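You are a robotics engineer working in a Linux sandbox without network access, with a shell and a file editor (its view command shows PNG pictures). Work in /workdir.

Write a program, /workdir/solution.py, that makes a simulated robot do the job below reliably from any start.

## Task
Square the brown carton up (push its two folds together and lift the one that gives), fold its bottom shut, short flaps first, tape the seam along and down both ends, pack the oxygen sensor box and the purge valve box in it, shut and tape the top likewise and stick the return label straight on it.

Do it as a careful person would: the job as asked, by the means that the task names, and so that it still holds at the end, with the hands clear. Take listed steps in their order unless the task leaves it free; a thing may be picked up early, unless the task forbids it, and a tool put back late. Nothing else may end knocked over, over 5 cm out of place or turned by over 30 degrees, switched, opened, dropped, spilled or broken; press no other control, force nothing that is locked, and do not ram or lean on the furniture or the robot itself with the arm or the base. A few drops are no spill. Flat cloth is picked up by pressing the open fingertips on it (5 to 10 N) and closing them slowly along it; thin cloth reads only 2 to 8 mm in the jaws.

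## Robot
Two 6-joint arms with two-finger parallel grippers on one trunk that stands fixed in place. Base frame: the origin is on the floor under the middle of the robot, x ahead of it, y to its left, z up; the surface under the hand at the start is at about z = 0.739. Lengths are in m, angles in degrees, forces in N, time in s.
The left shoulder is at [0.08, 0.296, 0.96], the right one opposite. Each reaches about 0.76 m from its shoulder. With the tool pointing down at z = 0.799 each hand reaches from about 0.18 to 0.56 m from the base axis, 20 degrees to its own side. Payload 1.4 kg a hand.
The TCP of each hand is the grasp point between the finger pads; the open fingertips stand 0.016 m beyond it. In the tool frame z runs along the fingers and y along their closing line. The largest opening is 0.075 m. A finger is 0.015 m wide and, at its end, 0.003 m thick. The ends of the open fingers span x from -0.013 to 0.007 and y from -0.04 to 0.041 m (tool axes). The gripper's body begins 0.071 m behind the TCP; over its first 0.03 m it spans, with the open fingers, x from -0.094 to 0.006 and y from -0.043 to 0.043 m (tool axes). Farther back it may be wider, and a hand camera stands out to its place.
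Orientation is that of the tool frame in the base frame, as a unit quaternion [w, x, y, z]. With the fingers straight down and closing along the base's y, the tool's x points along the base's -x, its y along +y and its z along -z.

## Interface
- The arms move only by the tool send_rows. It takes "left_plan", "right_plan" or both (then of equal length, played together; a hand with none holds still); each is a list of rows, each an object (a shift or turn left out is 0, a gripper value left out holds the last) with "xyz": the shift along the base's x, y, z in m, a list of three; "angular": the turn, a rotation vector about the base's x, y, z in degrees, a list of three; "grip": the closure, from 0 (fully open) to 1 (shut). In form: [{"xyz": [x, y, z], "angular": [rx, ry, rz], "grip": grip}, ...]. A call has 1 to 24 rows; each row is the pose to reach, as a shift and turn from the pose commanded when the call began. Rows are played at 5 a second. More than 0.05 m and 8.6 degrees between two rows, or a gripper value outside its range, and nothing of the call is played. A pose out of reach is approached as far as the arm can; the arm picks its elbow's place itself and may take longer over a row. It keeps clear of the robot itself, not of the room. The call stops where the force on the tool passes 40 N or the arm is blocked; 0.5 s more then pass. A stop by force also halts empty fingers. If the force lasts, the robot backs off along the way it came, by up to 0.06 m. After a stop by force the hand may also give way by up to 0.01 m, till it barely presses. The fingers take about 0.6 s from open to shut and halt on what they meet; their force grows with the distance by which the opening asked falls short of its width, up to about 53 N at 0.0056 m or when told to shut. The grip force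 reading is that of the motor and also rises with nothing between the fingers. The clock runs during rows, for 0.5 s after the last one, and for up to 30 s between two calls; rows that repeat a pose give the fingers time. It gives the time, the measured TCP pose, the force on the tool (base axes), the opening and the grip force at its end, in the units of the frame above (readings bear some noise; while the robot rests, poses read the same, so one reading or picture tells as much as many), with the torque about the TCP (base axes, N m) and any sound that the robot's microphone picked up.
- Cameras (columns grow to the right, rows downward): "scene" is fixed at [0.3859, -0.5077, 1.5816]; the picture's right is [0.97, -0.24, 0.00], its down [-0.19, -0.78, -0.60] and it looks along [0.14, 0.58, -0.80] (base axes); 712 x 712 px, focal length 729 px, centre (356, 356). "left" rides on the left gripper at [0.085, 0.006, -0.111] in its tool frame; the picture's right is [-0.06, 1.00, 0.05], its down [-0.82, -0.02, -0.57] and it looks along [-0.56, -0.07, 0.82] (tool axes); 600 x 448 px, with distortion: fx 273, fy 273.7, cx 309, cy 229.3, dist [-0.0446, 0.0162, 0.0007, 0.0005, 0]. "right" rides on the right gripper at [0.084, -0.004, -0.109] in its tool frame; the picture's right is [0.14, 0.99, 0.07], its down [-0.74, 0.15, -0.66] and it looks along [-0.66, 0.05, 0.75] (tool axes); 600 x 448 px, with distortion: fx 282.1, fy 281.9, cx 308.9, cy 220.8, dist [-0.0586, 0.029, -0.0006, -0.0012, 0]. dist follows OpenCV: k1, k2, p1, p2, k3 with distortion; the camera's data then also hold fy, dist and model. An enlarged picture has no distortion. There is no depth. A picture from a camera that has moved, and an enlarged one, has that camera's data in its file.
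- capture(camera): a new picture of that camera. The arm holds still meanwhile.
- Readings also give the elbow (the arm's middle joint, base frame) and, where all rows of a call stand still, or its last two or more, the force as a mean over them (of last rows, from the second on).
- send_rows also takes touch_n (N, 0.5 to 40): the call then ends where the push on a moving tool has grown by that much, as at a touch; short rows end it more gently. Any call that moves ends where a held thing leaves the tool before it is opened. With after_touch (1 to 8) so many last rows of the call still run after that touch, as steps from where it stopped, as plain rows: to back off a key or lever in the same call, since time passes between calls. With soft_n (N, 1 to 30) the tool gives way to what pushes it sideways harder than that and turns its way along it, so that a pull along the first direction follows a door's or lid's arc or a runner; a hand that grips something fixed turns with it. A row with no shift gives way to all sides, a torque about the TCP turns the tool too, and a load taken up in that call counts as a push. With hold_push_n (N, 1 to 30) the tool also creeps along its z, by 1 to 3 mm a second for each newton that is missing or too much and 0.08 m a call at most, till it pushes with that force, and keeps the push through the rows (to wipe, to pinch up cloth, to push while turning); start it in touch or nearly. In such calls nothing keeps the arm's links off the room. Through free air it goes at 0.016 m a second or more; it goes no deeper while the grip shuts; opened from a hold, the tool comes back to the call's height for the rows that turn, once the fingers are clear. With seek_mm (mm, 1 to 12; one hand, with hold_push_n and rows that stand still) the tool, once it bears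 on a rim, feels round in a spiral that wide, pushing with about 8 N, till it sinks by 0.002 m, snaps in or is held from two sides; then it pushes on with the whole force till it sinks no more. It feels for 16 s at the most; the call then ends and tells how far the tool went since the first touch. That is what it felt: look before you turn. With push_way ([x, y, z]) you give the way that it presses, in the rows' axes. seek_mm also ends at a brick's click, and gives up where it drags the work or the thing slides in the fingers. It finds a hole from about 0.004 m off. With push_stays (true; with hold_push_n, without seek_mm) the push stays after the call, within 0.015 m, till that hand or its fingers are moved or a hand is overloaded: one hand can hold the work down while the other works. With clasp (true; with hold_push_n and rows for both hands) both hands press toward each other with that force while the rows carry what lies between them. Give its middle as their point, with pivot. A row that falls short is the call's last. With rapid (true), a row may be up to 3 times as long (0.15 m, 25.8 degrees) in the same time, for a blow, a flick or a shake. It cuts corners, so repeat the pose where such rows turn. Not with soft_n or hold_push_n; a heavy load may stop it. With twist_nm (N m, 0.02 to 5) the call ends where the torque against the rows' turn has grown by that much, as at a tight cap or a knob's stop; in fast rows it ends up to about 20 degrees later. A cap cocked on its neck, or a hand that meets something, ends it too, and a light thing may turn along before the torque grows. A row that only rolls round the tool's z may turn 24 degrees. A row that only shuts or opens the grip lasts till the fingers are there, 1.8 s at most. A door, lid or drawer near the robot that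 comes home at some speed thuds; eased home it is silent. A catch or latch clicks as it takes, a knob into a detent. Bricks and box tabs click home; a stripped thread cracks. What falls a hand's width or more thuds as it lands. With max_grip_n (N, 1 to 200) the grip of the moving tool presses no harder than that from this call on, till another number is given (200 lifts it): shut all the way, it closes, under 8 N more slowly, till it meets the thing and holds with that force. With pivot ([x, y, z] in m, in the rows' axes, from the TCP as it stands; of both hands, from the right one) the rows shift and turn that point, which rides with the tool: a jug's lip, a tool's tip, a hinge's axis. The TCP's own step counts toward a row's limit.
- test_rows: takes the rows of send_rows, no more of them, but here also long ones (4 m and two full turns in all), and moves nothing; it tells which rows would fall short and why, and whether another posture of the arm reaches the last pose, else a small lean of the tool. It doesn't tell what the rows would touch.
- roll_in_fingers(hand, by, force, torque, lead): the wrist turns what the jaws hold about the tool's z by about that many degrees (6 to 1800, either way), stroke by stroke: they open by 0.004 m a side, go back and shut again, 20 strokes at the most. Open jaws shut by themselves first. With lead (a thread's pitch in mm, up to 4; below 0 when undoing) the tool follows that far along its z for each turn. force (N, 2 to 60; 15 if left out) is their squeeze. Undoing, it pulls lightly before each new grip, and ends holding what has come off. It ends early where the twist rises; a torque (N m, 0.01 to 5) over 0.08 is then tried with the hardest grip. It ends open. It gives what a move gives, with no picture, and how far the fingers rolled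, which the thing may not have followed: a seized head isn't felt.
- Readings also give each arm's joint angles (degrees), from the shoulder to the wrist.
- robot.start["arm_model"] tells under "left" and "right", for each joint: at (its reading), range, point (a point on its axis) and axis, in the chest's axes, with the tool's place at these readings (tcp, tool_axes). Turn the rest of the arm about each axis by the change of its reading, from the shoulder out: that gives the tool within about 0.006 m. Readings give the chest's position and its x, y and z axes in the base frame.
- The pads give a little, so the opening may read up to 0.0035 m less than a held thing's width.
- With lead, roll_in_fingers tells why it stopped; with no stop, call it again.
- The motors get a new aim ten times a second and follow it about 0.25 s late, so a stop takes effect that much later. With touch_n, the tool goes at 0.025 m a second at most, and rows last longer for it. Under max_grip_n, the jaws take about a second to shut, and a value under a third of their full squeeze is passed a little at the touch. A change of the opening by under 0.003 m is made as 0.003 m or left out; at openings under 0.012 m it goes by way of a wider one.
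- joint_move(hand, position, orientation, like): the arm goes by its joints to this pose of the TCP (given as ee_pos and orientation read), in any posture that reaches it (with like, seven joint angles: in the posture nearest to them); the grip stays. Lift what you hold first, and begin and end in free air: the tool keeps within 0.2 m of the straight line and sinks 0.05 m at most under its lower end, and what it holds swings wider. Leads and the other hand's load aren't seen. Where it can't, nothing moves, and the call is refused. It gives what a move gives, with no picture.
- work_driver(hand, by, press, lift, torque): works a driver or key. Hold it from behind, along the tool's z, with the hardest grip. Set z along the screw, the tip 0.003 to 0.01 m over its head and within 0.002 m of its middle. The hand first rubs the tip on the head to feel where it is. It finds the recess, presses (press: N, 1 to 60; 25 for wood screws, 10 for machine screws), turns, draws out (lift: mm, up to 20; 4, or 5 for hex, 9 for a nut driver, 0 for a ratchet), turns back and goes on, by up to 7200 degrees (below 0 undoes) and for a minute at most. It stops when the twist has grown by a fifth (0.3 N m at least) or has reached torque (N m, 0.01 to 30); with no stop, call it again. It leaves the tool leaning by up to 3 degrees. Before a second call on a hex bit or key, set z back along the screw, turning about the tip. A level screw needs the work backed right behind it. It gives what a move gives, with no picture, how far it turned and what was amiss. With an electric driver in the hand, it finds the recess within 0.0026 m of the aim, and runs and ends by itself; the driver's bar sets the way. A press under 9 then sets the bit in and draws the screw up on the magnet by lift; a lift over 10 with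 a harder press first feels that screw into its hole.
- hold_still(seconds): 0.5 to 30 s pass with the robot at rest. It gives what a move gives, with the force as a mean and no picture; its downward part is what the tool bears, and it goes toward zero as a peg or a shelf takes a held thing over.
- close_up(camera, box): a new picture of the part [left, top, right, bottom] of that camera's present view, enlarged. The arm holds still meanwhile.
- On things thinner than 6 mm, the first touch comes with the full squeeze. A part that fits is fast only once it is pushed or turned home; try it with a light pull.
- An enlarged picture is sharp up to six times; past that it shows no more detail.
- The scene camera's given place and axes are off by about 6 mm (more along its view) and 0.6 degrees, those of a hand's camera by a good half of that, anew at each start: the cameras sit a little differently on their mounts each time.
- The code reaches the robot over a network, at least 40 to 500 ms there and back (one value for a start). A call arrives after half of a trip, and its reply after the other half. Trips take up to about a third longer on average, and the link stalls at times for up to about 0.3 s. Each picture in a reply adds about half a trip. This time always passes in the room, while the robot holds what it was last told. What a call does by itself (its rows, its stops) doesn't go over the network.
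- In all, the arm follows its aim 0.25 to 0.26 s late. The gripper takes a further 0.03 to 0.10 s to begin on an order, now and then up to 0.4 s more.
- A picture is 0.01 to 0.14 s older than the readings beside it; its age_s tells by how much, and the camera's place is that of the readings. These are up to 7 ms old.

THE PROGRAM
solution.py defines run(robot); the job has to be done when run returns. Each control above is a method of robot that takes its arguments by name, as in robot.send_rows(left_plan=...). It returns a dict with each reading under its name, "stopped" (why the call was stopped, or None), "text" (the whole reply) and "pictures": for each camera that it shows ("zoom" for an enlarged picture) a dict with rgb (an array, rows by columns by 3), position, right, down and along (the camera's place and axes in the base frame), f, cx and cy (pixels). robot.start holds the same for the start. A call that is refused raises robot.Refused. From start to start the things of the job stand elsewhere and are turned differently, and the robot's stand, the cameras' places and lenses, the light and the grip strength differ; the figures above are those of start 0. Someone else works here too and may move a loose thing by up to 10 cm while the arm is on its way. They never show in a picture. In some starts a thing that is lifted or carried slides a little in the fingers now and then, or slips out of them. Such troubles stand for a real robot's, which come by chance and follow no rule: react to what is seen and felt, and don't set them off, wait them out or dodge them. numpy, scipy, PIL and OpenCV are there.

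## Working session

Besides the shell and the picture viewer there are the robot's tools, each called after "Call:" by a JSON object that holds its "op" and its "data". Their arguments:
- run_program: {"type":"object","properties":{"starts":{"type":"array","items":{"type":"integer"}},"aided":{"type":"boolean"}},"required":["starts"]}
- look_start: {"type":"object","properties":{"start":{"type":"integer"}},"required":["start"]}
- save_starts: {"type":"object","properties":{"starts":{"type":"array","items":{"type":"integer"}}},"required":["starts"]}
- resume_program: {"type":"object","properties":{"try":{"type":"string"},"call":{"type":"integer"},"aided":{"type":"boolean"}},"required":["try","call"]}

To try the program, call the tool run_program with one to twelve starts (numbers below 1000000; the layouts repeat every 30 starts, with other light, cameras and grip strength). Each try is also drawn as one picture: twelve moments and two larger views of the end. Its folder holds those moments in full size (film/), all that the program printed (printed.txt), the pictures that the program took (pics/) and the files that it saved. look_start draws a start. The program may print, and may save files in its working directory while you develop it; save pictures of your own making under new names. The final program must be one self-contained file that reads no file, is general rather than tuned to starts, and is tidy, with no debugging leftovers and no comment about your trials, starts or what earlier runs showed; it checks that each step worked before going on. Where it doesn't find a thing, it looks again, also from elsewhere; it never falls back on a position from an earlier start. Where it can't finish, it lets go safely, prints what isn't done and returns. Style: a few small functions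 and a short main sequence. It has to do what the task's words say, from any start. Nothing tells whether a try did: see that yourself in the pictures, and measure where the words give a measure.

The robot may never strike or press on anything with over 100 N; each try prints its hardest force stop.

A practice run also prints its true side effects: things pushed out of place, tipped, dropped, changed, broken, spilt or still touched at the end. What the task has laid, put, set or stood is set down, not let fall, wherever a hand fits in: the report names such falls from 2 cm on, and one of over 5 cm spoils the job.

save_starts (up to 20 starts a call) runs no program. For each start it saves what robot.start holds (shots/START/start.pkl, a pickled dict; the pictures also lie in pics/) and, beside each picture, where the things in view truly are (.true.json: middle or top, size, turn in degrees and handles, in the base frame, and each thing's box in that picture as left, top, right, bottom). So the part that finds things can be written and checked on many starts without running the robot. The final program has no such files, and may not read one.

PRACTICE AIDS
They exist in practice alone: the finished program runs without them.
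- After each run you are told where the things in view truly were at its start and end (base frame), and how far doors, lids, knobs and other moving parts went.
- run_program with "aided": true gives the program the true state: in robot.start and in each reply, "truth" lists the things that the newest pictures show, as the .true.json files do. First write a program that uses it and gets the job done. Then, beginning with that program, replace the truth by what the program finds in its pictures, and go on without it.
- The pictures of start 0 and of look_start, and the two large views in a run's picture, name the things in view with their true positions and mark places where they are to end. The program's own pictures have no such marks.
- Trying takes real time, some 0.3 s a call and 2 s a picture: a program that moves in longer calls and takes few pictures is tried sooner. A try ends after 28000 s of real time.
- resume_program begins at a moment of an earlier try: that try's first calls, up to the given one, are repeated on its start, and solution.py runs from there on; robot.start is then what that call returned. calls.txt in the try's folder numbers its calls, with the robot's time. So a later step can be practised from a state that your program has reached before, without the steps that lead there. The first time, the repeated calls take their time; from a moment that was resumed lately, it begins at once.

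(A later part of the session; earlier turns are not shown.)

```bash
cd /workdir && cat src/c_camera.py src/c2_shapes.py src/d_survey.py src/e_fit.py
```

```text
# ------------------------------------------------------------------- cameras

class View:
    """A picture from a hand's camera, with the true place from which it was taken."""

    def __init__(self, arms, hand):
        arm, picture = arms[hand], arms.robot.capture(camera=hand)["pictures"][hand]
        self.hand, self.rgb = hand, np.ascontiguousarray(picture["rgb"], np.uint8)
        self.lens = np.array([[picture["f"], 0, picture["cx"] - 0.5],
                              [0, picture.get("fy", picture["f"]), picture["cy"] - 0.5], [0, 0, 1]])
        self.distortion = np.array(picture.get("dist", np.zeros(5)), float)
        self.mount = arm.mount = inv(arm.read) @ camera_pose(picture)
        self.joints = {name: arms[name].joints() for name in HANDS}
        self.widths = {name: arms[name].width for name in HANDS}
        self.place(arm)
        self.tones = np.log(cv2.GaussianBlur(self.rgb, (0, 0), 0.7).astype(np.float32) + 60)
        self.hidden, self.maps = robot_mask(self, arms), {}

    def coloured(self, colour):
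        if colour not in self.maps:
            self.maps[colour] = colour_map(self, colour)
        return self.maps[colour]

    def place(self, arm):
        self.tool = arm.stand @ tool_pose(self.hand, self.joints[self.hand] + arm.zero)
        self.frame = self.tool @ self.mount @ arm.eye
        self.origin = self.frame[:3, 3]
        return self.frame

    def pixels(self, points):
        """Where points show in the picture; far outside of it for those out of view."""
        seen = apply(inv(self.frame), points)
        depth = np.maximum(seen[..., 2], 0.45 * np.linalg.norm(seen, axis=-1) + 1e-9)
        x, y = seen[..., 0] / depth, seen[..., 1] / depth
        (k1, k2, p1, p2, k3), r = self.distortion, x * x + y * y
        gain = 1 + r * (k1 + r * (k2 + r * k3))
        bent = np.stack([x * gain + 2 * p1 * x * y + p2 * (r + 2 * x * x),
                         y * gain + 2 * p2 * x * y + p1 * (r + 2 * y * y)], axis=-1)
        return np.where(seen[..., 2:] > 0, bent * self.lens[[0, 1], [0, 1]] + self.lens[:2, 2], -1e4)

    def bearings(self, pixels):
        """Unit rays through pixels, in the camera's axes."""
        flat = cv2.undistortPoints(np.asarray(pixels, float).reshape(-1, 1, 2), self.lens, self.distortion)[:, 0]
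        rays = np.c_[flat, np.ones(len(flat))]
        return rays / np.linalg.norm(rays, axis=1, keepdims=True)


def features(view):
    """Bearings and descriptors of the marks in a picture, without those on the gripper."""
    grey = cv2.cvtColor(view.rgb, cv2.COLOR_RGB2GRAY)
    gripper = [(0.006, y, z) for z, half in ((0.02, 0.045), (-0.055, 0.068), (-0.1, 0.068)) for y in (-half, half)]
    free = np.full(grey.shape, 255, np.uint8)
    cv2.fillConvexPoly(free, cv2.convexHull(view.pixels(apply(view.tool, gripper)).astype(np.int32)), 0)
    marks, looks = cv2.SIFT_create(1800, contrastThreshold=0.02).detectAndCompute(grey, free)
    if len(marks) < 2:
        return np.tile(Z, (2, 1)), np.zeros((2, 128), np.float32)
    return view.bearings(np.array([mark.pt for mark in marks]) - 0.25), np.sqrt(looks / looks.sum(1, keepdims=True))


def shared_marks(first, second):
    """The bearings, in either picture, of the marks that both show."""
    likeness = first[1] @ second[1].T
    rows, best, mutual = np.arange(len(likeness)), likeness.argmax(1), likeness.argmax(0)
    gap = 1 - likeness[rows, best]
    likeness[rows, best] = 0
    clear = (gap < 0.6 * (1 - likeness.max(1))) & (mutual[best] == rows)
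    a, b = first[0][clear], second[0][best[clear]]
    if len(a) >= 15:
        agree = cv2.findEssentialMat(a[:, :2] / a[:, 2:], b[:, :2] / b[:, 2:], np.eye(3), cv2.USAC_MAGSAC, 0.999, 0.004)[1]
        if agree is not None and agree.sum() >= 15:
            keep = np.flatnonzero(agree)
            keep = keep[np.linspace(0, len(keep) - 1, min(len(keep), 100)).astype(int)]
            return a[keep], b[keep]
    return a[:0], b[:0]


class Calibration:
    """Finds the errors of the joints' zeros and of the cameras' mounts that make all the views agree."""
    SPREAD = np.tile(vec(0.4, 0.4, 0.4, 2.5, 2, 3, 0.003, 0.003, 0.004, 0.3, 0.3, 0.3), 2)

    def __init__(self, arms, views):
        self.arms, self.views = arms, views
        marks = [features(view) for view in views]
        pairs = [(i, j, *shared_marks(marks[i], marks[j])) for i in range(len(views)) for j in range(i)]
        self.seen_in = [np.concatenate([np.full(len(pair[2]), pair[k]) for pair in pairs]) for k in (0, 1)]
        self.rays = [np.concatenate([pair[k] for pair in pairs]) for k in (2, 3)]
        self.errors = fit(self.misses, np.zeros(24), self.SPREAD, (30, 15, 8, 4, 2, 1, 0.6, 0.6))
        self.adopt(self.errors)
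        for view in views:
            view.hidden = robot_mask(view, arms)

    def adopt(self, errors):
        for arm, error in zip(self.arms.values(), errors.reshape(2, 12)):
            arm.zero, arm.eye = error[:6].copy(), pose(error[6:9], from_turn(error[9:]))
        return np.array([view.place(self.arms[view.hand]) for view in self.views])

    def misses(self, errors):
        frames = self.adopt(errors)
        a, b = (np.einsum("nij,nj->ni", frames[k, :3, :3], ray) for k, ray in zip(self.seen_in, self.rays))
        base = frames[self.seen_in[0], :3, 3] - frames[self.seen_in[1], :3, 3]
        base /= np.linalg.norm(base, axis=1, keepdims=True)
        planes = np.cross(base, a), np.cross(base, b)
        return 275 * np.sum(planes[0] * b, 1) / np.sqrt(np.sum(planes[0] ** 2 + planes[1] ** 2, 1) + 1e-4)

    def level_on(self, rough):
        """Refines the errors on the flat carton, takes its plane for the level and gives its frame."""
        def placed(x):
            return rough @ pose(x[:3], from_turn(x[3:]))

        def shape(x):
            return carton_blocks(placed(x) @ tube_middle(2), 2)

        spread = vec(0.03, 0.03, 0.02, 2, 2, 5)
        x = fit_shape(self.views, shape, np.zeros(6), spread, "brown")[0]
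        edges = [find_edges(view, shape(x), "brown", 3, 0.02) for view in self.views]
        x = fit(lambda x: np.r_[self.misses(x[6:]), edge_misses(self.views, edges, shape(x[:6]))],
                np.zeros(30), np.r_[spread, self.SPREAD], (1.5, 0.8, 0.6, 0.6), np.r_[x, self.errors])
        tilted = placed(x[:6])
        level = pose(tilted[:3, 3], rot(Z, heading(tilted[:3, 0])))
        for arm in self.arms.values():
            arm.stand = level @ inv(tilted)
        self.adopt(x[6:])
        for arm in self.arms.values():
            arm.goal = arm.at()
        return level


# -------------------------------------------------------------------- shapes

BOARD, LONG, SHORT, DEEP, FLAP, SLOT = 0.0035, 0.24, 0.17, 0.101, 0.0865, 0.007
FRONT, RIGHT, BACK, LEFT = range(4)


def tube_middle(opening):
    """The carton's frame, from the outside of its front wall: x along that wall, y away from the working end, z inwards."""
    return pose(BOARD * Z + SHORT / 2 * vec(cosd(opening), 0, sind(opening)))


def wall_frames(opening):
    """The middle of each wall in the carton's frame: x along the wall, y along the tube, z inwards."""
    rise = SHORT * vec(cosd(opening), 0, sind(opening))
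    a, b = (-LONG * X - rise) / 2, (LONG * X - rise) / 2
    creases = (a, b, b + rise, a + rise, a)
    return [pose((creases[k] + creases[k + 1]) / 2, rot(-Y, angle)) @ pose(-BOARD / 2 * Z)
            for k, angle in enumerate((0, opening, 180, 180 + opening))]


def flap_frame(walls, end, side, angle):
    """On a flap's crease: x along it, y as on its wall while it is unfolded, z inwards."""
    return walls[side] @ pose(end * (DEEP / 2 - BOARD * (side % 2)) * Y, rot(X, end * angle))


def carton_blocks(frame, opening, flaps=np.zeros(8)):
    walls, blocks = wall_frames(opening), []
    for side, span in enumerate((LONG, SHORT, LONG, SHORT)):
        blocks.append((frame @ walls[side], vec(span, DEEP, BOARD) / 2))
        for end, angle in ((-1, flaps[side]), (1, flaps[4 + side])):
            blocks.append((frame @ flap_frame(walls, end, side, angle) @ pose(end * FLAP / 2 * Y),
                           vec(span - SLOT, FLAP, BOARD) / 2))
    return blocks


def corners(low, high):
    return np.array([(x, y, z) for x in (low[0], high[0]) for y in (low[1], high[1]) for z in (low[2], high[2])])


def arm_hulls(hand, q, width):
    """The arm as convex pieces, each given by its corners."""
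    frames = link_frames(hand, q)
    sections = ((0.016, -0.007, 0.003), (-0.024, -0.04, 0.011), (-0.056, -0.09, 0.027))
    hand_pieces = [[(x, side * (width / 2 + y), z) for z, back, thick in sections[k:k + 2]
                    for x in (back, 0.007) for y in (0, thick)] for side in (-1, 1) for k in (0, 1)]
    hand_pieces += [corners((-0.094, -0.047, -0.09), (0.007, 0.047, -0.055)),
                    corners((-0.076, -0.032, -0.2), (-0.012, 0.032, -0.09)),
                    corners((-0.02, -0.008, -0.13), (0.08, 0.008, -0.114)),
                    corners((0.072, -0.018, -0.135), (0.104, 0.018, -0.103))]
    return [apply(frames[6], piece) for piece in hand_pieces] + [
        apply(frames[3], corners((-0.035, -0.04, -0.035), (0.108, 0.04, 0.1))),
        apply(frames[2], corners((-0.04, -0.04, 0.0), (0.25, 0.04, 0.095))),
        apply(frames[1], corners((-0.04, -0.045, -0.04), (0.04, 0.045, 0.3)))]


LOOKOUTS = (((-25, 32, 68, 81, 9, 42), (25, 20, 94, 79, 12, 54)),
            ((-45, -22, 131, 25, -18, 99), (13, 8, 53, 80, -35, 106)),
            ((-48, -2, 92, 79, -46, 78), (-36, -2, 134, 29, -52, 51)),
            ((22, -14, 95, 79, 4, 73), (-44, 22, 112, 42, -54, 33)),
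            ((-31, 31, 82, 81, -26, -7), (17, 28, 75, 80, -3, -43)),
            ((3, 8, 133, 11, 51, -89), (20, -12, 72, 80, 50, -101)),
            ((0, 15, 54, 77, 54, -105), (54, -12, 120, 42, 53, -77)),
            ((-25, 0, 100, 80, 0, -10), (-15, 0, 100, 80, 0, 10)))


def look_around(arms):
    views = []
    for postures in LOOKOUTS:
        arms.swing(dict(left=1, right=1), **{hand: tool_pose(hand, vec(*q)) for hand, q in zip(HANDS, postures)})
        views += [View(arms, hand) for hand in HANDS]
    return views


# ------------------------------------------------- fitting shapes to pictures

def colour_map(view, colour):
    """From 0 to 1 for each pixel: how well it has that colour."""
    r, g, b = np.log(cv2.GaussianBlur(view.rgb, (0, 0), 0.8).astype(np.float32) + 6).transpose(2, 0, 1)
    margins = {"brown": (r - b - 0.3, 2 * (g - b - 0.1), 0.75 - r + g, 2 * (r - g + 0.02), r - 3.7),
               "blue": (b - r - 0.75, 2 * (b - g - 0.2)),
               "green": (g - r - 0.55, 2 * (g - b - 0.15)),
               "red": (r - g - 0.7, 0.45 - g + b)}[colour]
    return np.clip(0.5 + 4 * np.min(margins, axis=0), 0, 1)


def robot_mask(view, arms):
    mask = np.zeros(view.rgb.shape[:2], np.uint8)
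    for hand, arm in arms.items():
        for hull in arm_hulls(hand, view.joints[hand] + arm.zero, view.widths[hand])[:5 if hand == view.hand else None]:
            pixels = view.pixels(apply(arm.stand, hull))
            if pixels.min() > -5e3:
                cv2.fillConvexPoly(mask, cv2.convexHull(pixels.astype(np.int32)), 1)
    return cv2.dilate(mask, np.ones((7, 7), np.uint8))


def sample(image, pixels, outside=0):
    x, y = np.asarray(pixels, np.float32).reshape(len(pixels), -1, 2).transpose(2, 0, 1)
    found = cv2.remap(image, x, y, cv2.INTER_LINEAR, borderValue=outside)
    return found.reshape(pixels.shape[:-1] + image.shape[2:])


def first_hits(blocks, origin, rays):
    """How far each ray gets before it meets a block, and which way the face there looks."""
    reach, facing = np.full(len(rays), np.inf), np.zeros((len(rays), 3))
    for T, half in blocks:
        start, along = apply(inv(T), origin), rays @ T[:3, :3] + 1e-12
        enter, leave = (-np.sign(along) * half - start) / along, (np.sign(along) * half - start) / along
        far = enter.max(1)
        hit = (far < leave.min(1)) & (far > 0) & (far < reach)
        reach[hit], facing[hit] = far[hit], T[:3, :3].T[enter.argmax(1)[hit]]
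    return reach, facing


def outline(view, blocks, spacing):
    """Points on the blocks' outlines that the view shows: block, place on it, outward way in the picture, and
    whether something other than the blocks lies behind."""
    found = []
    for k, (T, half) in enumerate(blocks):
        eye = apply(inv(T), view.origin)
        for a, b, c in ((0, 1, 2), (1, 2, 0), (2, 0, 1)):
            count = int(2 * half[a] / spacing)
            for sb, sc in ((1, 1), (1, -1), (-1, 1), (-1, -1)):
                if count and (sb * eye[b] > half[b]) != (sc * eye[c] > half[c]):
                    out = sb * np.eye(3)[b] + sc * np.eye(3)[c]
                    found += [np.r_[k, (out + np.eye(3)[a] * ((2 * i + 1) / count - 1)) * half, T[:3, a], T[:3, :3] @ out]
                              for i in range(count)]
    found = np.array(found)
    index, local, along, out = found[:, 0].astype(int), found[:, 1:4], found[:, 4:7], found[:, 7:]
    sight = on_blocks(blocks, index, local) - view.origin
    across = np.cross(sight, along)
    across *= (np.sign(np.sum(across * out, 1)) * np.linalg.norm(sight, axis=1) / np.linalg.norm(across, axis=1))[:, None]
    (inner, inner_face), (outer, outer_face) = (first_hits(blocks, view.origin, sight + s * across) for s in (-0.003, 0.01))
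    pixels = view.pixels(view.origin + sight)
    normals = view.pixels(view.origin + sight + 0.003 * across) - pixels
    tangents = view.pixels(view.origin + sight + 0.001 * along) - pixels + 1e-9
    sideways = tangents[:, ::-1] * (1, -1) / np.linalg.norm(tangents, axis=1, keepdims=True)
    sideways *= np.sign(np.sum(sideways * normals, 1))[:, None]
    shown = (first_hits(blocks, view.origin, sight)[0] > 0.995) & (outer > 0.97)
    shown &= (outer > 1.05) | (abs(np.sum(inner_face * outer_face, 1)) < 0.9)
    return index[shown], local[shown], pixels[shown], sideways[shown], np.isinf(outer[shown])


def on_blocks(blocks, index, local):
    frames = np.array([T for T, _ in blocks])[index]
    return np.einsum("nij,nj->ni", frames[:, :3, :3], local) + frames[:, :3, 3]


def find_edges(view, blocks, colour, reach, spacing=0.008):
    """Pairs points of the outline with the edges that the picture has within `reach` pixels of them."""
    index, local, pixels, sideways, alone = outline(view, blocks, spacing)
    if not len(index):
        return index, local, pixels, sideways, np.zeros(0, bool)
    steps = np.arange(-reach - 3, reach + 4)
    lines = pixels[:, None] + steps[:, None] * sideways[:, None]
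    tones, own = sample(view.tones, lines), sample(view.coloured(colour), lines)
    hidden = sample(view.hidden, lines, 1) > 0
    change = np.linalg.norm(tones[:, 4:-2] - tones[:, 2:-4], axis=2)
    fitting = own[:, :-6] * np.where(alone[:, None], 1 - own[:, 6:], own[:, 6:]) * ~(hidden[:, :-6] | hidden[:, 6:])
    peaks = np.pad((change[:, 1:-1] >= change[:, :-2]) & (change[:, 1:-1] > change[:, 2:]), ((0, 0), (1, 1)))
    score = peaks * (change > 0.06) * (fitting > 0.3) * np.sqrt(change) * fitting * (1 - 0.5 * abs(steps[3:-3]) / reach)
    rows, best = np.arange(len(index)), np.clip(score.argmax(1), 1, 2 * reach - 1)
    a, b, c = (change[rows, best + k] for k in (-1, 0, 1))
    offset = best - reach + np.clip((a - c) / (2 * (a - 2 * b + c) - 1e-9), -0.5, 0.5)
    seen = ~hidden[:, reach:reach + 7].any(1)
    return index[seen], local[seen], (pixels + offset[:, None] * sideways)[seen], sideways[seen], score[rows, best][seen] > 0


def edge_misses(views, edges, blocks):
    return np.concatenate([np.sum((view.pixels(on_blocks(blocks, index, local)) - at) * way, 1)[found]
                           for view, (index, local, at, way, found) in zip(views, edges)])


def fit_shape(views, shape, start, spread, colour, reaches=(16, 10, 6, 4, 3), spacing=0.008):
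    """Moves the blocks shape(x) onto the edges in the views; gives x and the share of the outline that fits."""
    x = np.array(start, float)
    for reach in reaches:
        edges = [find_edges(view, shape(x), colour, reach, spacing) for view in views]
        x = fit(lambda x: edge_misses(views, edges, shape(x)), start, spread, (reach / 2, reach / 4), x)
    return x, np.sum(abs(edge_misses(views, edges, shape(x))) < 2) / max(1, sum(len(edge[0]) for edge in edges))
```

```bash
cd /workdir && cat src/f_plan.py src/g_bench.py src/h_turn.py
```

```text
# ------------------------------------------------------------------ planning

FINGER_BALLS = ((0, 0.011, 0.003), (0.001, -0.001, 0.005), (-0.013, -0.001, 0.005), (0, -0.015, 0.006), (-0.013, -0.015, 0.006),
                (-0.026, -0.015, 0.006), (-0.002, -0.03, 0.009), (-0.021, -0.03, 0.009), (-0.04, -0.03, 0.009),
                (-0.006, -0.05, 0.014), (-0.035, -0.05, 0.014), (-0.064, -0.05, 0.014))
LINK_BALLS = {6: [(x, y, -0.074, 0.02) for x in (-0.012, -0.044, -0.076) for y in (-0.029, 0, 0.029)]
              + [(-0.044, 0, z, 0.033) for z in (-0.11, -0.14, -0.172)]
              + [(x, 0, -0.122, 0.01) for x in (0, 0.02, 0.04, 0.06)] + [(0.088, 0, -0.119, 0.022)],
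              3: [(0.074, 0, 0.07, 0.038), (0.03, 0, 0.05, 0.035), (0, 0, 0, 0.045)],
              2: [(x, 0, 0.06, 0.04) for x in (0.06, 0.11, 0.16, 0.2)] + [(0, 0, 0, 0.1)],
              1: [(0, 0, z, 0.05) for z in (0.12, 0.2)]}
TRUNK = [(pose((0, 0, 0.88)), vec(0.15, 0.42, 0.04)), (pose((0, 0, 0.45)), vec(0.08, 0.08, 0.45))]


def arm_balls(hand, q, width, held=()):
    """The arm as balls: their middles and radii. The fingers' come first, from their ends on."""
    frames = link_frames(hand, q)
    fingers = [(x, side * (width / 2 + 0.8 * r), z, r) for x, z, r in FINGER_BALLS for side in (-1, 1)]
    groups = [(6, fingers)] + list(LINK_BALLS.items()) + [(6, held)] * (len(held) > 0)
    middles = [np.array(balls)[:, :3] @ np.swapaxes(frames[link][..., :3, :3], -1, -2) + frames[link][..., None, :3, 3]
               for link, balls in groups]
    return np.concatenate(middles, axis=-2), np.concatenate([np.array(balls)[:, 3] for _, balls in groups])


def gaps(middles, radii, blocks, balls=None):
    """How far each ball is from the nearest of the blocks and of the other balls."""
    points = middles.reshape(-1, 3).T.astype(np.float32)
    nearest = np.ones(points.shape[1], np.float32)
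    for T, half in blocks:
        back = inv(T).astype(np.float32)
        out = abs(back[:3, :3] @ points + back[:3, 3:]) - half.astype(np.float32)[:, None]
        nearest = np.minimum(nearest, np.sqrt(np.sum(np.maximum(out, 0) ** 2, 0)) + np.minimum(out.max(0), 0))
    if balls is not None:
        others, sizes = (a[balls[1] > 0.008].astype(np.float32) for a in balls)
        squares = np.sum(others ** 2, 1)[:, None] - 2 * others @ points + np.sum(points ** 2, 0)
        nearest = np.minimum(nearest, np.min(np.sqrt(abs(squares)) - sizes[:, None], 0))
    return nearest.reshape(middles.shape[:-1]) - radii


def risk(hand, T, blocks, balls=None, width=0.0, held=(), touching=6, margin=0.0):
    """0 for poses that are well within reach and clear; 1 where a joint is at its limit or the arm touches."""
    q, spare = solve_joints(hand, T)
    middles, radii = arm_balls(hand, q, width, held)
    lack = np.maximum(0, 1 - (gaps(middles, radii, blocks + TRUNK, balls) - margin) / np.clip(radii, 0.005, 0.022))[..., touching:]
    return np.maximum(0, 1.3 - spare / 10) ** 2 + lack.max(-1) ** 2 + 0.02 * (np.sum(lack ** 2, -1) + (q[..., 5] / 100) ** 2)


def leaning(lean_x, lean_y, roll):
    """Tool axes: fingers down and camera toward the robot, rolled, then the fingers' ends swung along x and y."""
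    return from_turn(vec(lean_y, -lean_x, 0)) @ rot(Z, roll) @ aim(-Z, -X)


def fingertip(point, R):
    return pose(point - R @ FINGER_END, R)


def smoothest(options, costs, turn):
    """One of the orientations for each step, so that their costs and the turns between them add up to the least."""
    total, routes = costs[0], np.arange(len(costs[0]))[:, None]
    for before, now, cost in zip(options, options[1:], costs[1:]):
        sums = total + (3 - now.reshape(-1, 9) @ before.reshape(-1, 9).T) / np.radians(turn) ** 2
        total, routes = cost + sums.min(1), np.c_[routes[sums.argmin(1)], np.arange(len(cost))]
    return [option[k] for option, k in zip(options, routes[total.argmin()])], total.min()


def plan_stroke(hand, points, scenes, wish, turn=60):
    """Poses that lead the shut fingertips along points, clear of the blocks and balls that `scenes` has for each."""
    dice = np.random.default_rng(0)
    options = [leaning(*dice.uniform((-40, -90, -170), (100, 90, 170), (1500, 3)).T)] * len(points)
    for scatter in (16, 10, 6, 3, 0):
        stops = [fingertip(point, option) for point, option in zip(points, options)]
        costs = [risk(hand, T, *scene) + wish(T, k) for k, (T, scene) in enumerate(zip(stops, scenes))]
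        best, cost = smoothest(options, costs, turn)
        nudges = from_turn(np.r_[np.zeros((1, 3)), dice.normal(size=(200, 3)) * scatter])
        options = [nudges @ R for R in best]
    return [fingertip(point, R) for point, R in zip(points, best)], cost


def plan_way(hand, start, goal, blocks, balls, width, held=()):
    """Poses that lead through free air from one pose to another, and the risk of that."""
    a, b = solve_joints(hand, start)[0], solve_joints(hand, goal)[0]
    even = np.linspace(0, 1, int(np.clip(abs(b - a).max() / 4, 10, 26)))[1:-1, None]
    shares = even - 0.08 * np.sin(2 * np.pi * even)

    def way(x):
        return tool_pose(hand, a + shares * (b - a) + np.sin(np.pi * even) * x[..., None, :6] + np.sin(2 * np.pi * even) * x[..., None, 6:])

    def risks(T, margin=0.015):
        return risk(hand, T, blocks, balls, width, held, 0, margin * np.sin(np.pi * even)).max(-1)

    def cost(x):
        T = way(x)
        ends = np.broadcast_to([start[:3, 3], goal[:3, 3]], (len(x), 2, 3))
        strides = length(np.diff(np.concatenate([ends[:, :1], T[..., :3, 3], ends[:, 1:]], 1), axis=1))
        return risks(T) + np.sum((x / 120) ** 2, 1) + 4 * np.sum(strides ** 2, 1)

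    T = way(np.zeros(12))
    if risks(T) > 0.25:
        bound = vec(40, 45, 45, 45, 45, 45, 15, 18, 18, 20, 20, 20)
        T = way(search(cost, -bound, bound, 100, 8)[0])
    return list(T) + [goal], risks(T, 0)


# ------------------------------------------------- what is known of the work

class Carton:
    def __init__(self, frame, opening=2.0, flaps=np.zeros(8)):
        self.frame, self.opening, self.flaps = frame, opening, np.array(flaps, float)

    def blocks(self):
        return carton_blocks(self.frame, self.opening, self.flaps)

    def moved(self, frame):
        return Carton(frame, self.opening, self.flaps)

    def reversed(self):
        """The same carton with its other end as the one to work on."""
        return Carton(self.frame @ turned(X, 180), 180 - self.opening, self.flaps[[6, 5, 4, 7, 2, 1, 0, 3]])

    def face(self):
        """The middle of the working end when it is shut: x along the seam, z outwards."""
        return self.frame @ turned(X, 90) @ pose((DEEP + BOARD) / 2 * Z)

    def folded(self, sides, angle):
        carton = self.moved(self.frame)
        carton.flaps[:4][list(sides)] = angle
        return carton

    def hinge(self, side, angle):
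        return self.frame @ flap_frame(wall_frames(self.opening), -1, side, angle)

    def on_flap(self, side, angle, radius, off=0.0):
        """A point over the outside of a flap at the working end."""
        return apply(self.hinge(side, angle), (0, -radius, -BOARD / 2 - off))

    def balance(self):
        """Its centre of mass, in its own frame."""
        blocks = carton_blocks(np.eye(4), self.opening, self.flaps)
        return np.average([T[:3, 3] for T, _ in blocks], axis=0, weights=[half.prod() for _, half in blocks])

    def lowest(self):
        return min(T[2, 3] - abs(T[2, :3]) @ half for T, half in self.blocks())

    def at_height(self, z):
        return self.moved(shifted(self.frame, (z - self.lowest()) * Z))


class Bench:
    """The table with the things on it, and the arms' ways between them."""

    def __init__(self, arms, level, carton, things):
        self.arms, self.level, self.carton, self.things = arms, level, carton, things

    def blocks(self, carton=None, without=()):
        table = (pose((0.75, -0.2, self.level - 0.05)), vec(0.55, 1, 0.05))
        return [table] + [block for name, block in self.things.items() if name not in without] + (carton or self.carton).blocks()

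    def balls(self, hand, *poses):
        """The arm with what it holds, where it is or at all of these poses."""
        arm = self.arms[hand]
        middles, radii = arm_balls(hand, solve_joints(hand, np.array(poses or [arm.goal]))[0], arm.width, arm.held)
        return middles.reshape(-1, 3), np.tile(radii, len(middles))

    def go(self, hand, T, closure=None):
        arm = self.arms[hand]
        for _ in range(2):
            way, worst = plan_way(hand, arm.goal, T, self.blocks(), self.balls(OTHER[hand]), arm.width, arm.held)
            note("way", hand, worst, 0.6)
            if not self.arms.move(0.22, 40, None if closure is None else {hand: closure}, **{hand: way}):
                return self.arms.settle(hand)
        raise Failed(f"the {hand} arm's way is blocked")

    def withdraw(self, hand):
        """Lets go of what the hand presses on and takes it out of the other one's way."""
        if self.arms[hand].push.any():
            self.arms.move(**{hand: self.arms[hand].goal})
            self.arms.move(**{hand: shifted(self.arms[hand].goal, 0.04 * Z)})
        self.go(hand, tool_pose(hand, vec(20 * SIDE[hand], -10, 100, 70, 0, 0)))

    def look(self, hand, point, side, distance=0.36):
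        """Takes a view of a point, from that side of it as far as the arm can."""
        mount, blocks, other = self.arms[hand].mount, self.blocks(), self.balls(OTHER[hand])
        blocks = [(T, half + 0.02) for T, half in blocks]

        def cost(q):
            T = tool_pose(hand, q)
            sight = point - (T @ mount)[:, :3, 3]
            return risk(hand, T, blocks, other, 0.0, self.arms[hand].held, 0) + 30 * (length(sight) - distance) ** 2 \
                + 8 * (1 - np.sum((T @ mount)[:, :3, :3] @ unit((0, -0.3, 1)) * unit(sight), 1)) + (1 + unit(sight) @ unit(side))

        self.go(hand, tool_pose(hand, search(cost, (-80, -40, 30, -60, -75, -105), (80, 70, 150, 80, 75, 105))[0]))
        return View(self.arms, hand)


# -------------------------------------------------------- turning the carton

def carry_carton(bench, goal):
    """Lifts the carton between two fingertips, so that it swings as it is to stand, and sets it down in that frame."""
    arms, carton = bench.arms, bench.carton
    pin = carton.balance() + 0.058 * goal[2, :3]
    end = carton.moved(goal).at_height(bench.level)
    tilt = wrap(angle_of(*goal[2, 1:3]) - angle_of(*carton.frame[2, 1:3]))
    stages = [carton.moved(carton.frame @ turned(X, share * tilt)).at_height(bench.level) for share in (0, 0.3, 0.6, 1)]
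    start, stop = apply(carton.frame, pin), apply(end.frame, pin)
    heights = [apply(stage.frame, pin)[2] for stage in stages]
    top = max(heights) + 0.015
    points = [vec(*start[:2], z) for z in heights[:3] + [top]] + [vec(*stop[:2], top), stop]
    stages = [stage.moved(shifted(stage.frame, point - apply(stage.frame, pin))) for stage, point in zip(stages + [end, end], points)]
    stages[4:4] = [carton.moved(blend(stages[3].frame, stages[4].frame, share)) for share in (0.25, 0.5, 0.75)]
    scenes = [(bench.blocks(stage),) for stage in stages]
    inward = {hand: [SIDE[hand] * stage.frame[:3, 0] for stage in stages] for hand in HANDS}
    paths = {}
    for hand in HANDS:
        tips = [apply(stage.frame, pin - SIDE[hand] * (LONG / 2 + BOARD + 0.002) * X) for stage in stages]
        paths[hand], cost = plan_stroke(hand, tips, scenes, lambda T, k: 0.15 * (1 - T[:, :3, 2] @ inward[hand][k]), 25)
        note("clasp", hand, cost, 0.4)

    def tips_at(k, gap=0.0):
        return {hand: shifted(paths[hand][k], -gap * inward[hand][k]) for hand in HANDS}

    def squeeze(k):
        return {hand: 8 * inward[hand][k] for hand in HANDS}

    for hand, T in tips_at(0, 0.02).items():
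        bench.go(hand, T, 1)
    arms.move(0.05, **tips_at(0))
    arms.move(push=squeeze(0), **tips_at(0))
    probe("clasped")
    arms.move(0.07, push=squeeze(0), **{hand: path[1:4] for hand, path in paths.items()})
    probe("lifted", stages[3])
    arms.move(0.1, push=squeeze(8), **{hand: path[4:8] for hand, path in paths.items()})
    arms.move(0.05, push=squeeze(8), **tips_at(8))
    arms.move(**tips_at(8))
    arms.move(0.08, **tips_at(8, 0.03))
    bench.carton = end
    probe("carried")


def plan_pinch(bench, goal, hand):
    """Poses that scoop up the edge of the lying tube's upper flap and tip the tube over its far edge onto its end."""
    carton, edge = bench.carton, vec(0, -DEEP / 2 - FLAP, (SHORT + BOARD) / 2)
    end = carton.moved(goal).at_height(bench.level)

    def tipped(base, angle, about):
        stage = base.moved(base.frame @ pose(about, rot(X, angle)) @ pose(-about))
        return stage.at_height(bench.level)

    raised, leant = tipped(carton, -52, edge), tipped(end, 32, -edge)
    stages = [tipped(carton, -SCOOP, edge), raised] \
        + [carton.moved(blend(raised.frame, leant.frame, share)).at_height(bench.level + 0.03) for share in (0, 0.5, 1)] \
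        + [leant, tipped(end, 16, -edge), end]

    def poses(x):
        grasp = fingertip(edge + vec(x[..., 2], 0.028, 0), rot(Z, x[..., 0]) @ aim(Y, X) @ rot(Z, 180 * (x[..., 1] > 0)))
        path = [stage.frame @ grasp for stage in stages]
        return [shifted(path[0], apply(carton.frame, edge) - apply(stages[0].frame, edge))] + path + [path[-1] @ pose(-0.05 / cosd(x[..., :1]) * Z)]

    def cost(x):
        return sum(risk(hand, T, blocks, None, 0.03, (), 24) for T, blocks in zip(poses(x), scenes)) + (x[:, 0] / 150) ** 2 + (x[:, 2] / 0.06) ** 2

    scenes = [bench.blocks(stage) for stage in [carton] + stages + [end]]
    x, worst = search(cost, (-65, -1, -0.03), (65, 1, 0.03), 80, 5)
    note("pinch %s" % x.round(1), hand, worst)
    return worst, hand, poses(x)


SCOOP = 18.0


def stand_on_end(bench, goal):
    arms, carton = bench.arms, bench.carton
    _, hand, path = min(plan_pinch(bench, goal, hand) for hand in HANDS)
    slope = carton.frame[:3, :3] @ rot(X, -SCOOP)
    ready = shifted(path[0], 0.014 * slope[:, 2])
    bench.go(hand, shifted(ready, -0.05 * slope[:, 1]), 0.35)
    probe("ready")
    arms.move(0.08, **{hand: [ready, shifted(ready, 0.025 * Z)]})
    probe("scooped")
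    arms.move(0.08, grips={hand: 1}, **{hand: shifted(path[0], 0.06 * Z)})
    probe("pinched")
    arms.move(0.1, 30, **{hand: path[1:6]})
    probe("turn", carton.moved(goal).at_height(bench.level))
    arms.move(0.08, 25, **{hand: path[6:-1]})
    arms.grip(hand, 0.6)
    arms.move(**{hand: path[-1]})
    bench.carton = carton.moved(goal).at_height(bench.level)
    probe("stood")
```

```bash
cd /workdir && cat src/i_flaps.py src/j_tape.py src/k_pack.py
```

```text
# --------------------------------------------------------- folding the flaps

PUSH_RADIUS, PUSH_OFF = 0.066, 0.005


class Fold:
    """One hand's way over the outside of a flap, clear of the other hand's fold or else within its own half."""

    def __init__(self, bench, hand, side, last, torque, beside=None, ending=None):
        self.hand, self.side, self.torque = hand, side, torque
        self.carton, self.angles = Carton(bench.carton.frame, 90, bench.carton.flaps), np.linspace(0, last, round(last / 18) + 1)
        outward = -self.carton.hinge(side, 0)[:3, 2]

        def wish(T, k):
            middles, radii = arm_balls(hand, solve_joints(hand, T)[0], 0.0)
            own_half = np.min(((middles - self.carton.frame[:3, 3]) @ outward - radii)[..., :41], -1)
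            return np.maximum(0, 0.6 - own_half / 0.015) ** 2 + (ending(T) if ending and self.angles[k] == last else 0)

        scenes = [(bench.blocks(self.carton.folded((side, side - 2), angle)),
                   beside and bench.balls(beside.hand, beside.place(angle), beside.place(max(angle, 82)))) for angle in self.angles]
        self.path, cost = plan_stroke(hand, [self.carton.on_flap(side, a, PUSH_RADIUS, PUSH_OFF) for a in self.angles], scenes, wish)
        note("fold", hand, cost, 0.6)

    def place(self, angle, radius=PUSH_RADIUS, off=PUSH_OFF):
        step = np.clip(angle / self.angles[1], 0, len(self.path) - 1.001)
        lean = blend(self.path[int(step)], self.path[int(step) + 1], step % 1)[:3, :3]
        return fingertip(self.carton.on_flap(self.side, angle, radius, off), lean)

    def approach(self, bench):
        bench.go(self.hand, self.place(0, FLAP + 0.02, 0.035), 1)
        bench.arms.move(0.1, **{self.hand: self.place(0, off=0.03)})

    def push(self, angle, radius=PUSH_RADIUS):
        return min(1, angle / 14) * self.torque / radius * self.carton.hinge(self.side, angle - 4)[:3, 2]


def bend(arms, folds, first, last, radius=PUSH_RADIUS, down=0.0, against=0.0):
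    """Leads fingertips round their creases, making up for what the arms give; the other hand may bear against the push."""
    angles = np.r_[first + 4, np.linspace(first + 8, last, int((last - first) / 9))]
    hands = HANDS if against else [fold.hand for fold in folds]
    lead = {hand: apply(arms[hand].goal, FINGER_END) - arms[hand].tip() for hand in hands}
    places = {hand: shifted(arms[hand].goal, -lead[hand]) for hand in hands}
    for angle, now in zip(angles, np.interp(angles, (last - 40, last), (PUSH_RADIUS, radius))):
        places.update({fold.hand: fold.place(angle, now) for fold in folds})
        pushes = {fold.hand: fold.push(angle, now) for fold in folds}
        bearing = {hand: -against * pushes[OTHER[hand]] * (1, 1, 0) - down * Z for hand in hands if hand not in pushes}
        for _ in range(5):
            arms.move(0.06, push=pushes | bearing, **{hand: shifted(T, lead[hand]) for hand, T in places.items()})
            misses = {hand: (apply(T, FINGER_END) - arms[hand].tip()) * (1, 1, hand in pushes) for hand, T in places.items()}
            for hand, miss in misses.items():
                lead[hand] += 0.6 * miss
            note("bend %.0f %s %s" % (angle, *(np.ravel([1000 * m[h] for h in hands]).astype(int) for m in (misses, lead))), "", 0)
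            if max(length(miss) for miss in misses.values()) < 0.008:
                break
        if max(length(shift) for shift in lead.values()) > 0.045:
            raise Failed("a flap did not fold")


def plan_brace(bench, fold, tilt, beside):
    """Poses that pinch a flap from above, square the carton by it and tilt it in, which keeps the carton square."""
    square = fold.carton.folded([fold.side], tilt)

    def poses(x):
        grasp = fingertip(-0.06 * Y, aim(x[..., :1] * X + Y, np.sign(x[..., 1:]) * X))
        return [carton.hinge(fold.side, angle) @ shifted(grasp, -off * Y)
                for carton, angle, off in ((bench.carton, 0, 0.05), (bench.carton, 0, 0), (square, tilt, 0), (square, tilt / 2, 0.05))]

    def cost(x):
        return x[:, 0] ** 2 + sum(risk(fold.hand, T, *scene, 0.03, (), 12) for T, scene in zip(poses(x), scenes))

    scenes = [(bench.blocks(), None)] * 2 + [(bench.blocks(square), beside), ([], beside)]
    x, worst = search(cost, (-1.2, -1), (1.2, 1), 40, 3)
    note("brace %s" % x, fold.hand, worst, 0.5)
    return poses(x)


def fold_braced(bench, first, second, target, radius, down, tilt, against):
    """Folds the first flap while the other hand holds the carton by the second one, then the second one."""
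    arms, one, two = bench.arms, first.hand, second.hand
    brace = plan_brace(bench, second, tilt, bench.balls(one, first.place(target, radius)))
    first.approach(bench)
    bench.go(two, brace[0], 0.55)
    arms.move(0.1, **{two: brace[1]})
    print("pinch", arms.grip(two, 1))
    arms.move(0.05, 25, push={two: -2 * Z}, **{two: brace[2]})
    probe("braced")
    arms.move(0.06, **{one: first.place(0)})
    bend(arms, [first], 0, target, radius, 2, 1)
    probe("first")
    arms.move(push={one: first.push(target, radius) * down}, **{hand: arms[hand].goal for hand in HANDS})
    arms.grip(two, 0.5)
    arms.move(**{two: brace[3]})
    bench.carton = first.carton.folded([first.side], target).folded([second.side], 0.4 * tilt)
    second.approach(bench)
    arms.move(0.06, **{two: second.place(0.4 * tilt)})
    bend(arms, [second], 0.4 * tilt, target, down=down * first.torque / radius, against=against)
    probe("second")


def fold_short_flaps(bench):
    """Bends them all the way in, so that they spring back to level."""
    arms = bench.arms
    arms.grip("left", 1)
    left = Fold(bench, "left", LEFT, 170, 0.27)
    right = Fold(bench, "right", RIGHT, 170, 0.27, left)
    fold_braced(bench, left, right, 82, 0.038, 1, 32, 0.6)
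    arms.move(0.05, push=dict(left=left.push(85)), left=[left.place(60), left.place(82)])
    bend(arms, [left, right], 85, 163)
    probe("bent")
    arms.move(0.03, push={fold.hand: 1.4 * fold.push(172) for fold in (left, right)},
              **{fold.hand: [fold.place(175)] * 3 for fold in (left, right)})
    probe("spread %.4f" % length(arms["left"].tip() - arms["right"].tip()))
    arms.move(0.1, **{fold.hand: [fold.place(angle) for angle in (150, 125, 100, 70, 40)] for fold in (left, right)})
    bench.carton = bench.carton.folded((LEFT, RIGHT), 90)
    probe("short")


def fold_long_flaps(bench):
    """Folds them and leaves the left hand on them, a finger on either side of the seam."""
    arms, face = bench.arms, bench.carton.face()

    def hold(across, tilt):
        return face @ fingertip(vec(0, across, PUSH_OFF), rot(X, -tilt) @ aim(X - Z, -X))

    left = Fold(bench, "left", BACK, 90, 0.45, None, lambda T: np.sum((T - hold(0.02, 20))[:, :3, :3] ** 2, (1, 2)))
    holding = arm_balls("left", solve_joints("left", hold(0, 0))[0], 0.03)
    right = Fold(bench, "right", FRONT, 90, 0.45, left, lambda T: risk("right", T, [], holding))
    fold_braced(bench, right, left, 90, 0.055, 3, 0, 0)
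    force = left.torque / PUSH_RADIUS
    bench.carton = bench.carton.folded(range(4), 90)
    arms.move(0.03, push=dict(left=-force * Z), left=hold(0.016, 8))
    arms.move(0.08, push=dict(left=-force * Z), grips=dict(left=0.6), left=hold(0, 8))
    arms.move(0.02, 15, push=dict(left=-1.7 * force * Z), left=hold(0, 0), right=right.place(90))
    arms.move(right=right.place(90) @ pose(-0.06 * Z))
    probe("held")


# -------------------------------------------------------------------- taping

ROLLER, ROLLER_RADIUS = vec(0.1425, -0.051, 0), 0.012
GUN_BALLS = np.array([(0.04 + 0.026 * cosd(a), 0.009 + 0.026 * sind(a), 0, 0.032) for a in range(0, 360, 60)]
                     + [(x, -0.0175, 0, 0.02) for x in (-0.135, -0.1, -0.065)]
                     + [(0.105, -0.03, 0, 0.028), (0.1425, -0.051, 0.014, 0.013), (0.1425, -0.051, -0.014, 0.013)])


def gun_grasp(camera_way):
    """The hand's pose on the gun's handle, with its camera toward the roller (1) or away from it (-1)."""
    return fingertip(vec(-0.04 + 0.008 * camera_way, -0.0175, -0.016), aim(vec(0.35 - 0.25 * camera_way, 0, -1), camera_way * X))


def take_gun(bench, camera_way):
    arms, grasp = bench.arms, gun_grasp(camera_way)
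    bench.go("right", shifted(bench.gun @ grasp, 0.07 * Z), 0.3)
    arms.move(0.08, right=bench.gun @ grasp)
    print("gun width", arms.grip("right", 1))
    arms["right"].carry(4.4, apply(inv(grasp), 0.02 * X), apply(inv(grasp), ROLLER),
                        np.c_[apply(inv(grasp), GUN_BALLS[:, :3]), GUN_BALLS[:, 3]])
    bench.things.pop("gun", None)
    arms.move(0.1, right=shifted(bench.gun @ grasp, 0.06 * Z))
    return grasp


def put_gun(bench, grasp, place):
    arms = bench.arms
    bench.go("right", shifted(place @ grasp, 0.05 * Z))
    arms.move(0.06, right=place @ grasp)
    arms["right"].carry()
    arms.move(right=place @ grasp)
    arms.grip("right", 0.3)
    arms.move(right=shifted(place @ grasp, 0.08 * Z))
    bench.gun, bench.things["gun"] = place, (place, vec(0.154, 0.063, 0.029))


def hold_beside_seam(bench, strokes):
    """Presses the carton down with the left hand, out of the way of the right one at these poses."""
    arms, face = bench.arms, bench.carton.face()
    blocks, passing = bench.blocks(), bench.balls("right", *strokes)

    def hold(x):
        return fingertip(apply(face, vec(x[..., 0], x[..., 1], 0.002)), leaning(*x[..., 2:].T))

    x, cost = search(lambda x: risk("left", hold(x), blocks, passing) + 0.3 * hold(x)[:, 2, 2],
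                     (-0.085, 0.05, -40, -70, -120), (0, 0.065, 50, 0, 60))
    note("beside %s" % x, "left", cost + 0.3)
    arms.move(left=arms["left"].goal)
    arms.move(grips=dict(left=1), left=arms["left"].goal @ pose(-0.03 * Z))
    bench.go("left", shifted(hold(x), 0.02 * Z))
    arms.move(0.05, left=hold(x))
    press(arms, "left", -22 * Z)


def press(arms, hand, force):
    arms.move(push={hand: force}, **{hand: [arms[hand].goal] * 3})


def tape_seam(bench, grasp):
    arms, face, end = bench.arms, bench.carton.face(), LONG / 2 + BOARD + ROLLER_RADIUS

    def gun(along, up, raised):
        return face @ pose((along, 0, up), rot(X, 90) @ rot(Z, -raised)) @ pose(-ROLLER) @ grasp

    def roll(push_along, push_up, *places):
        arms.move(0.05, push=dict(right=face[:3, :3] @ (push_along, 0, push_up)),
                  right=[gun(*place) for place in places] or [arms["right"].goal] * 2)
        probe_tape()

    bench.go("right", gun(end + 0.02, -0.05, 100))
    roll(0, 0, (end, -0.05, 100))
    roll(-6.5, 0)
    roll(-6.5, 0.6, (end, -0.008, 100))
    roll(-1, 0.3)
    roll(-0.3, 0, (end - 0.002, 0.004, 95), (end - 0.012, 0.014, 90), (end - 0.024, 0.014, 85))
    roll(0, -7)
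    roll(-0.5, -7, (0.06, ROLLER_RADIUS, 80))
    rest = ((0, ROLLER_RADIUS, 80), (0.024 - end, ROLLER_RADIUS, 75), (-end, -0.012, 35), (-end, -0.048, 35), (-end, -0.048, 58))
    hold_beside_seam(bench, [gun(*place) for place in rest])
    roll(-0.5, -7, *rest[:2])
    roll(0, -0.5)
    roll(0, 0, (0.01 - end, ROLLER_RADIUS, 55), (-0.002 - end, 0.002, 40), rest[2])
    roll(6.5, 0)
    roll(6.5, -0.5, rest[3])
    roll(3.5, 0, rest[4])
    roll(0, 0, (-end - 0.025, -0.048, 50))
    bench.withdraw("left")
    roll(0, 0, (-end - 0.03, 0.04, 50))


# -------------------------------------------------------------------- packing

def box_balls(half, grasp):
    r = half[2] / 2
    middles = [(x, y * (half[1] - r), z * r) for x in np.linspace(r - half[0], half[0] - r, 5) for y in (-1, 1) for z in (-1, 1)]
    return np.c_[apply(inv(grasp), middles), np.full(len(middles), r)]


def plan_box_grasp(bench, name, place):
    """A grasp of a box that suits both where it is and where it is to go: cost, grasp and the hand's two poses."""
    frame, half = bench.things[name]
    blocks = bench.blocks(without=[name])

    def poses(x):
        offset, tilt, lean, first, second = x.T
        grasp = fingertip(vec(offset * (half[0] - 0.02), 0, half[2] - 0.022), rot(Y, tilt) @ aim(-Z, X))
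        return grasp, frame @ turned(Z, 180 * (first > 0)) @ turned(X, lean) @ grasp, place @ turned(Z, 180 * (second > 0)) @ grasp

    def cost(x):
        return sum(risk("left", shifted(T, up * Z), blocks, None, 2 * half[1] + spare, (), 0)
                   for T, spare in zip(poses(x)[1:], (0.02, 0.008)) for up in (0, 0.03)) + (x[:, 2] / 12) ** 2 + 0.2 * x[:, 0] ** 2

    x, worst = search(cost, (-1, -35, -18, -1, -1), (1, 35, 18, 1, 1), 200)
    note("box grasp %s" % x.round(1), name, worst)
    return worst, *poses(x)


def plan_rise(bench, hand, T, height, width, held=()):
    """Poses that lift the hand out of a narrow place, leaning as the arm's reach asks."""
    blocks, shares = bench.blocks(), np.linspace(0, 1, 7)

    def poses(x):
        return [fingertip(apply(T, FINGER_END) + vec(s * x[..., 0], s * x[..., 1], 0.025 + s * (height - 0.025)),
                          from_turn(s * x[..., 2:]) @ T[:3, :3]) for s in shares]

    def cost(x):
        return sum(risk(hand, stop, blocks, None, width, held, 0) for stop in poses(x)[1:]) + 0.3 * np.sum((x / bound) ** 2, 1)

    bound = vec(0.08, 0.08, 45, 45, 45)
    x, worst = search(cost, -bound, bound, 120, 6)
    note("rise %s" % x.round(2), hand, worst)
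    return poses(x)


def move_box(bench, name, place, height):
    """Takes a box and sets it down at a place, coming from that height over it."""
    arms, half = bench.arms, bench.things[name][1]
    _, grasp, pick, put = plan_box_grasp(bench, name, place)
    bench.go("left", shifted(pick, 0.045 * Z), 0)
    arms.move(0.08, left=pick)
    print("box width", arms.grip("left", 1, max_grip_n=14), half)
    arms["left"].carry(1.2, inv(grasp)[:3, 3], balls=box_balls(half, grasp))
    del bench.things[name]
    arms.move(0.08, left=shifted(pick, 0.04 * Z))
    rise = plan_rise(bench, "left", put, height, 2 * half[1] + 0.008, arms["left"].held)
    bench.go("left", rise[-1])
    probe("over")
    arms.move(0.09, 25, left=rise[-2::-1])
    arms.move(0.04, left=put)
    probe("down")
    arms["left"].carry()
    arms.grip("left", 1 - (2 * half[1] + 0.008) / 0.075, max_grip_n=200)
    arms.move(0.12, left=rise)
    bench.things[name] = (place, half)


def pack(bench):
    """Stacks the boxes crosswise in the middle, where the short flaps can swing past them."""
    floor = bench.carton.face() @ pose((BOARD - DEEP) * Z)
    for name in ("green", "blue"):
        thickness = 2 * bench.things[name][1][2]
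        move_box(bench, name, floor @ pose(thickness / 2 * Z), bench.level + DEEP + FLAP + 0.025 - floor[2, 3])
        floor = floor @ pose(thickness * Z, rot(Z, 90))
```

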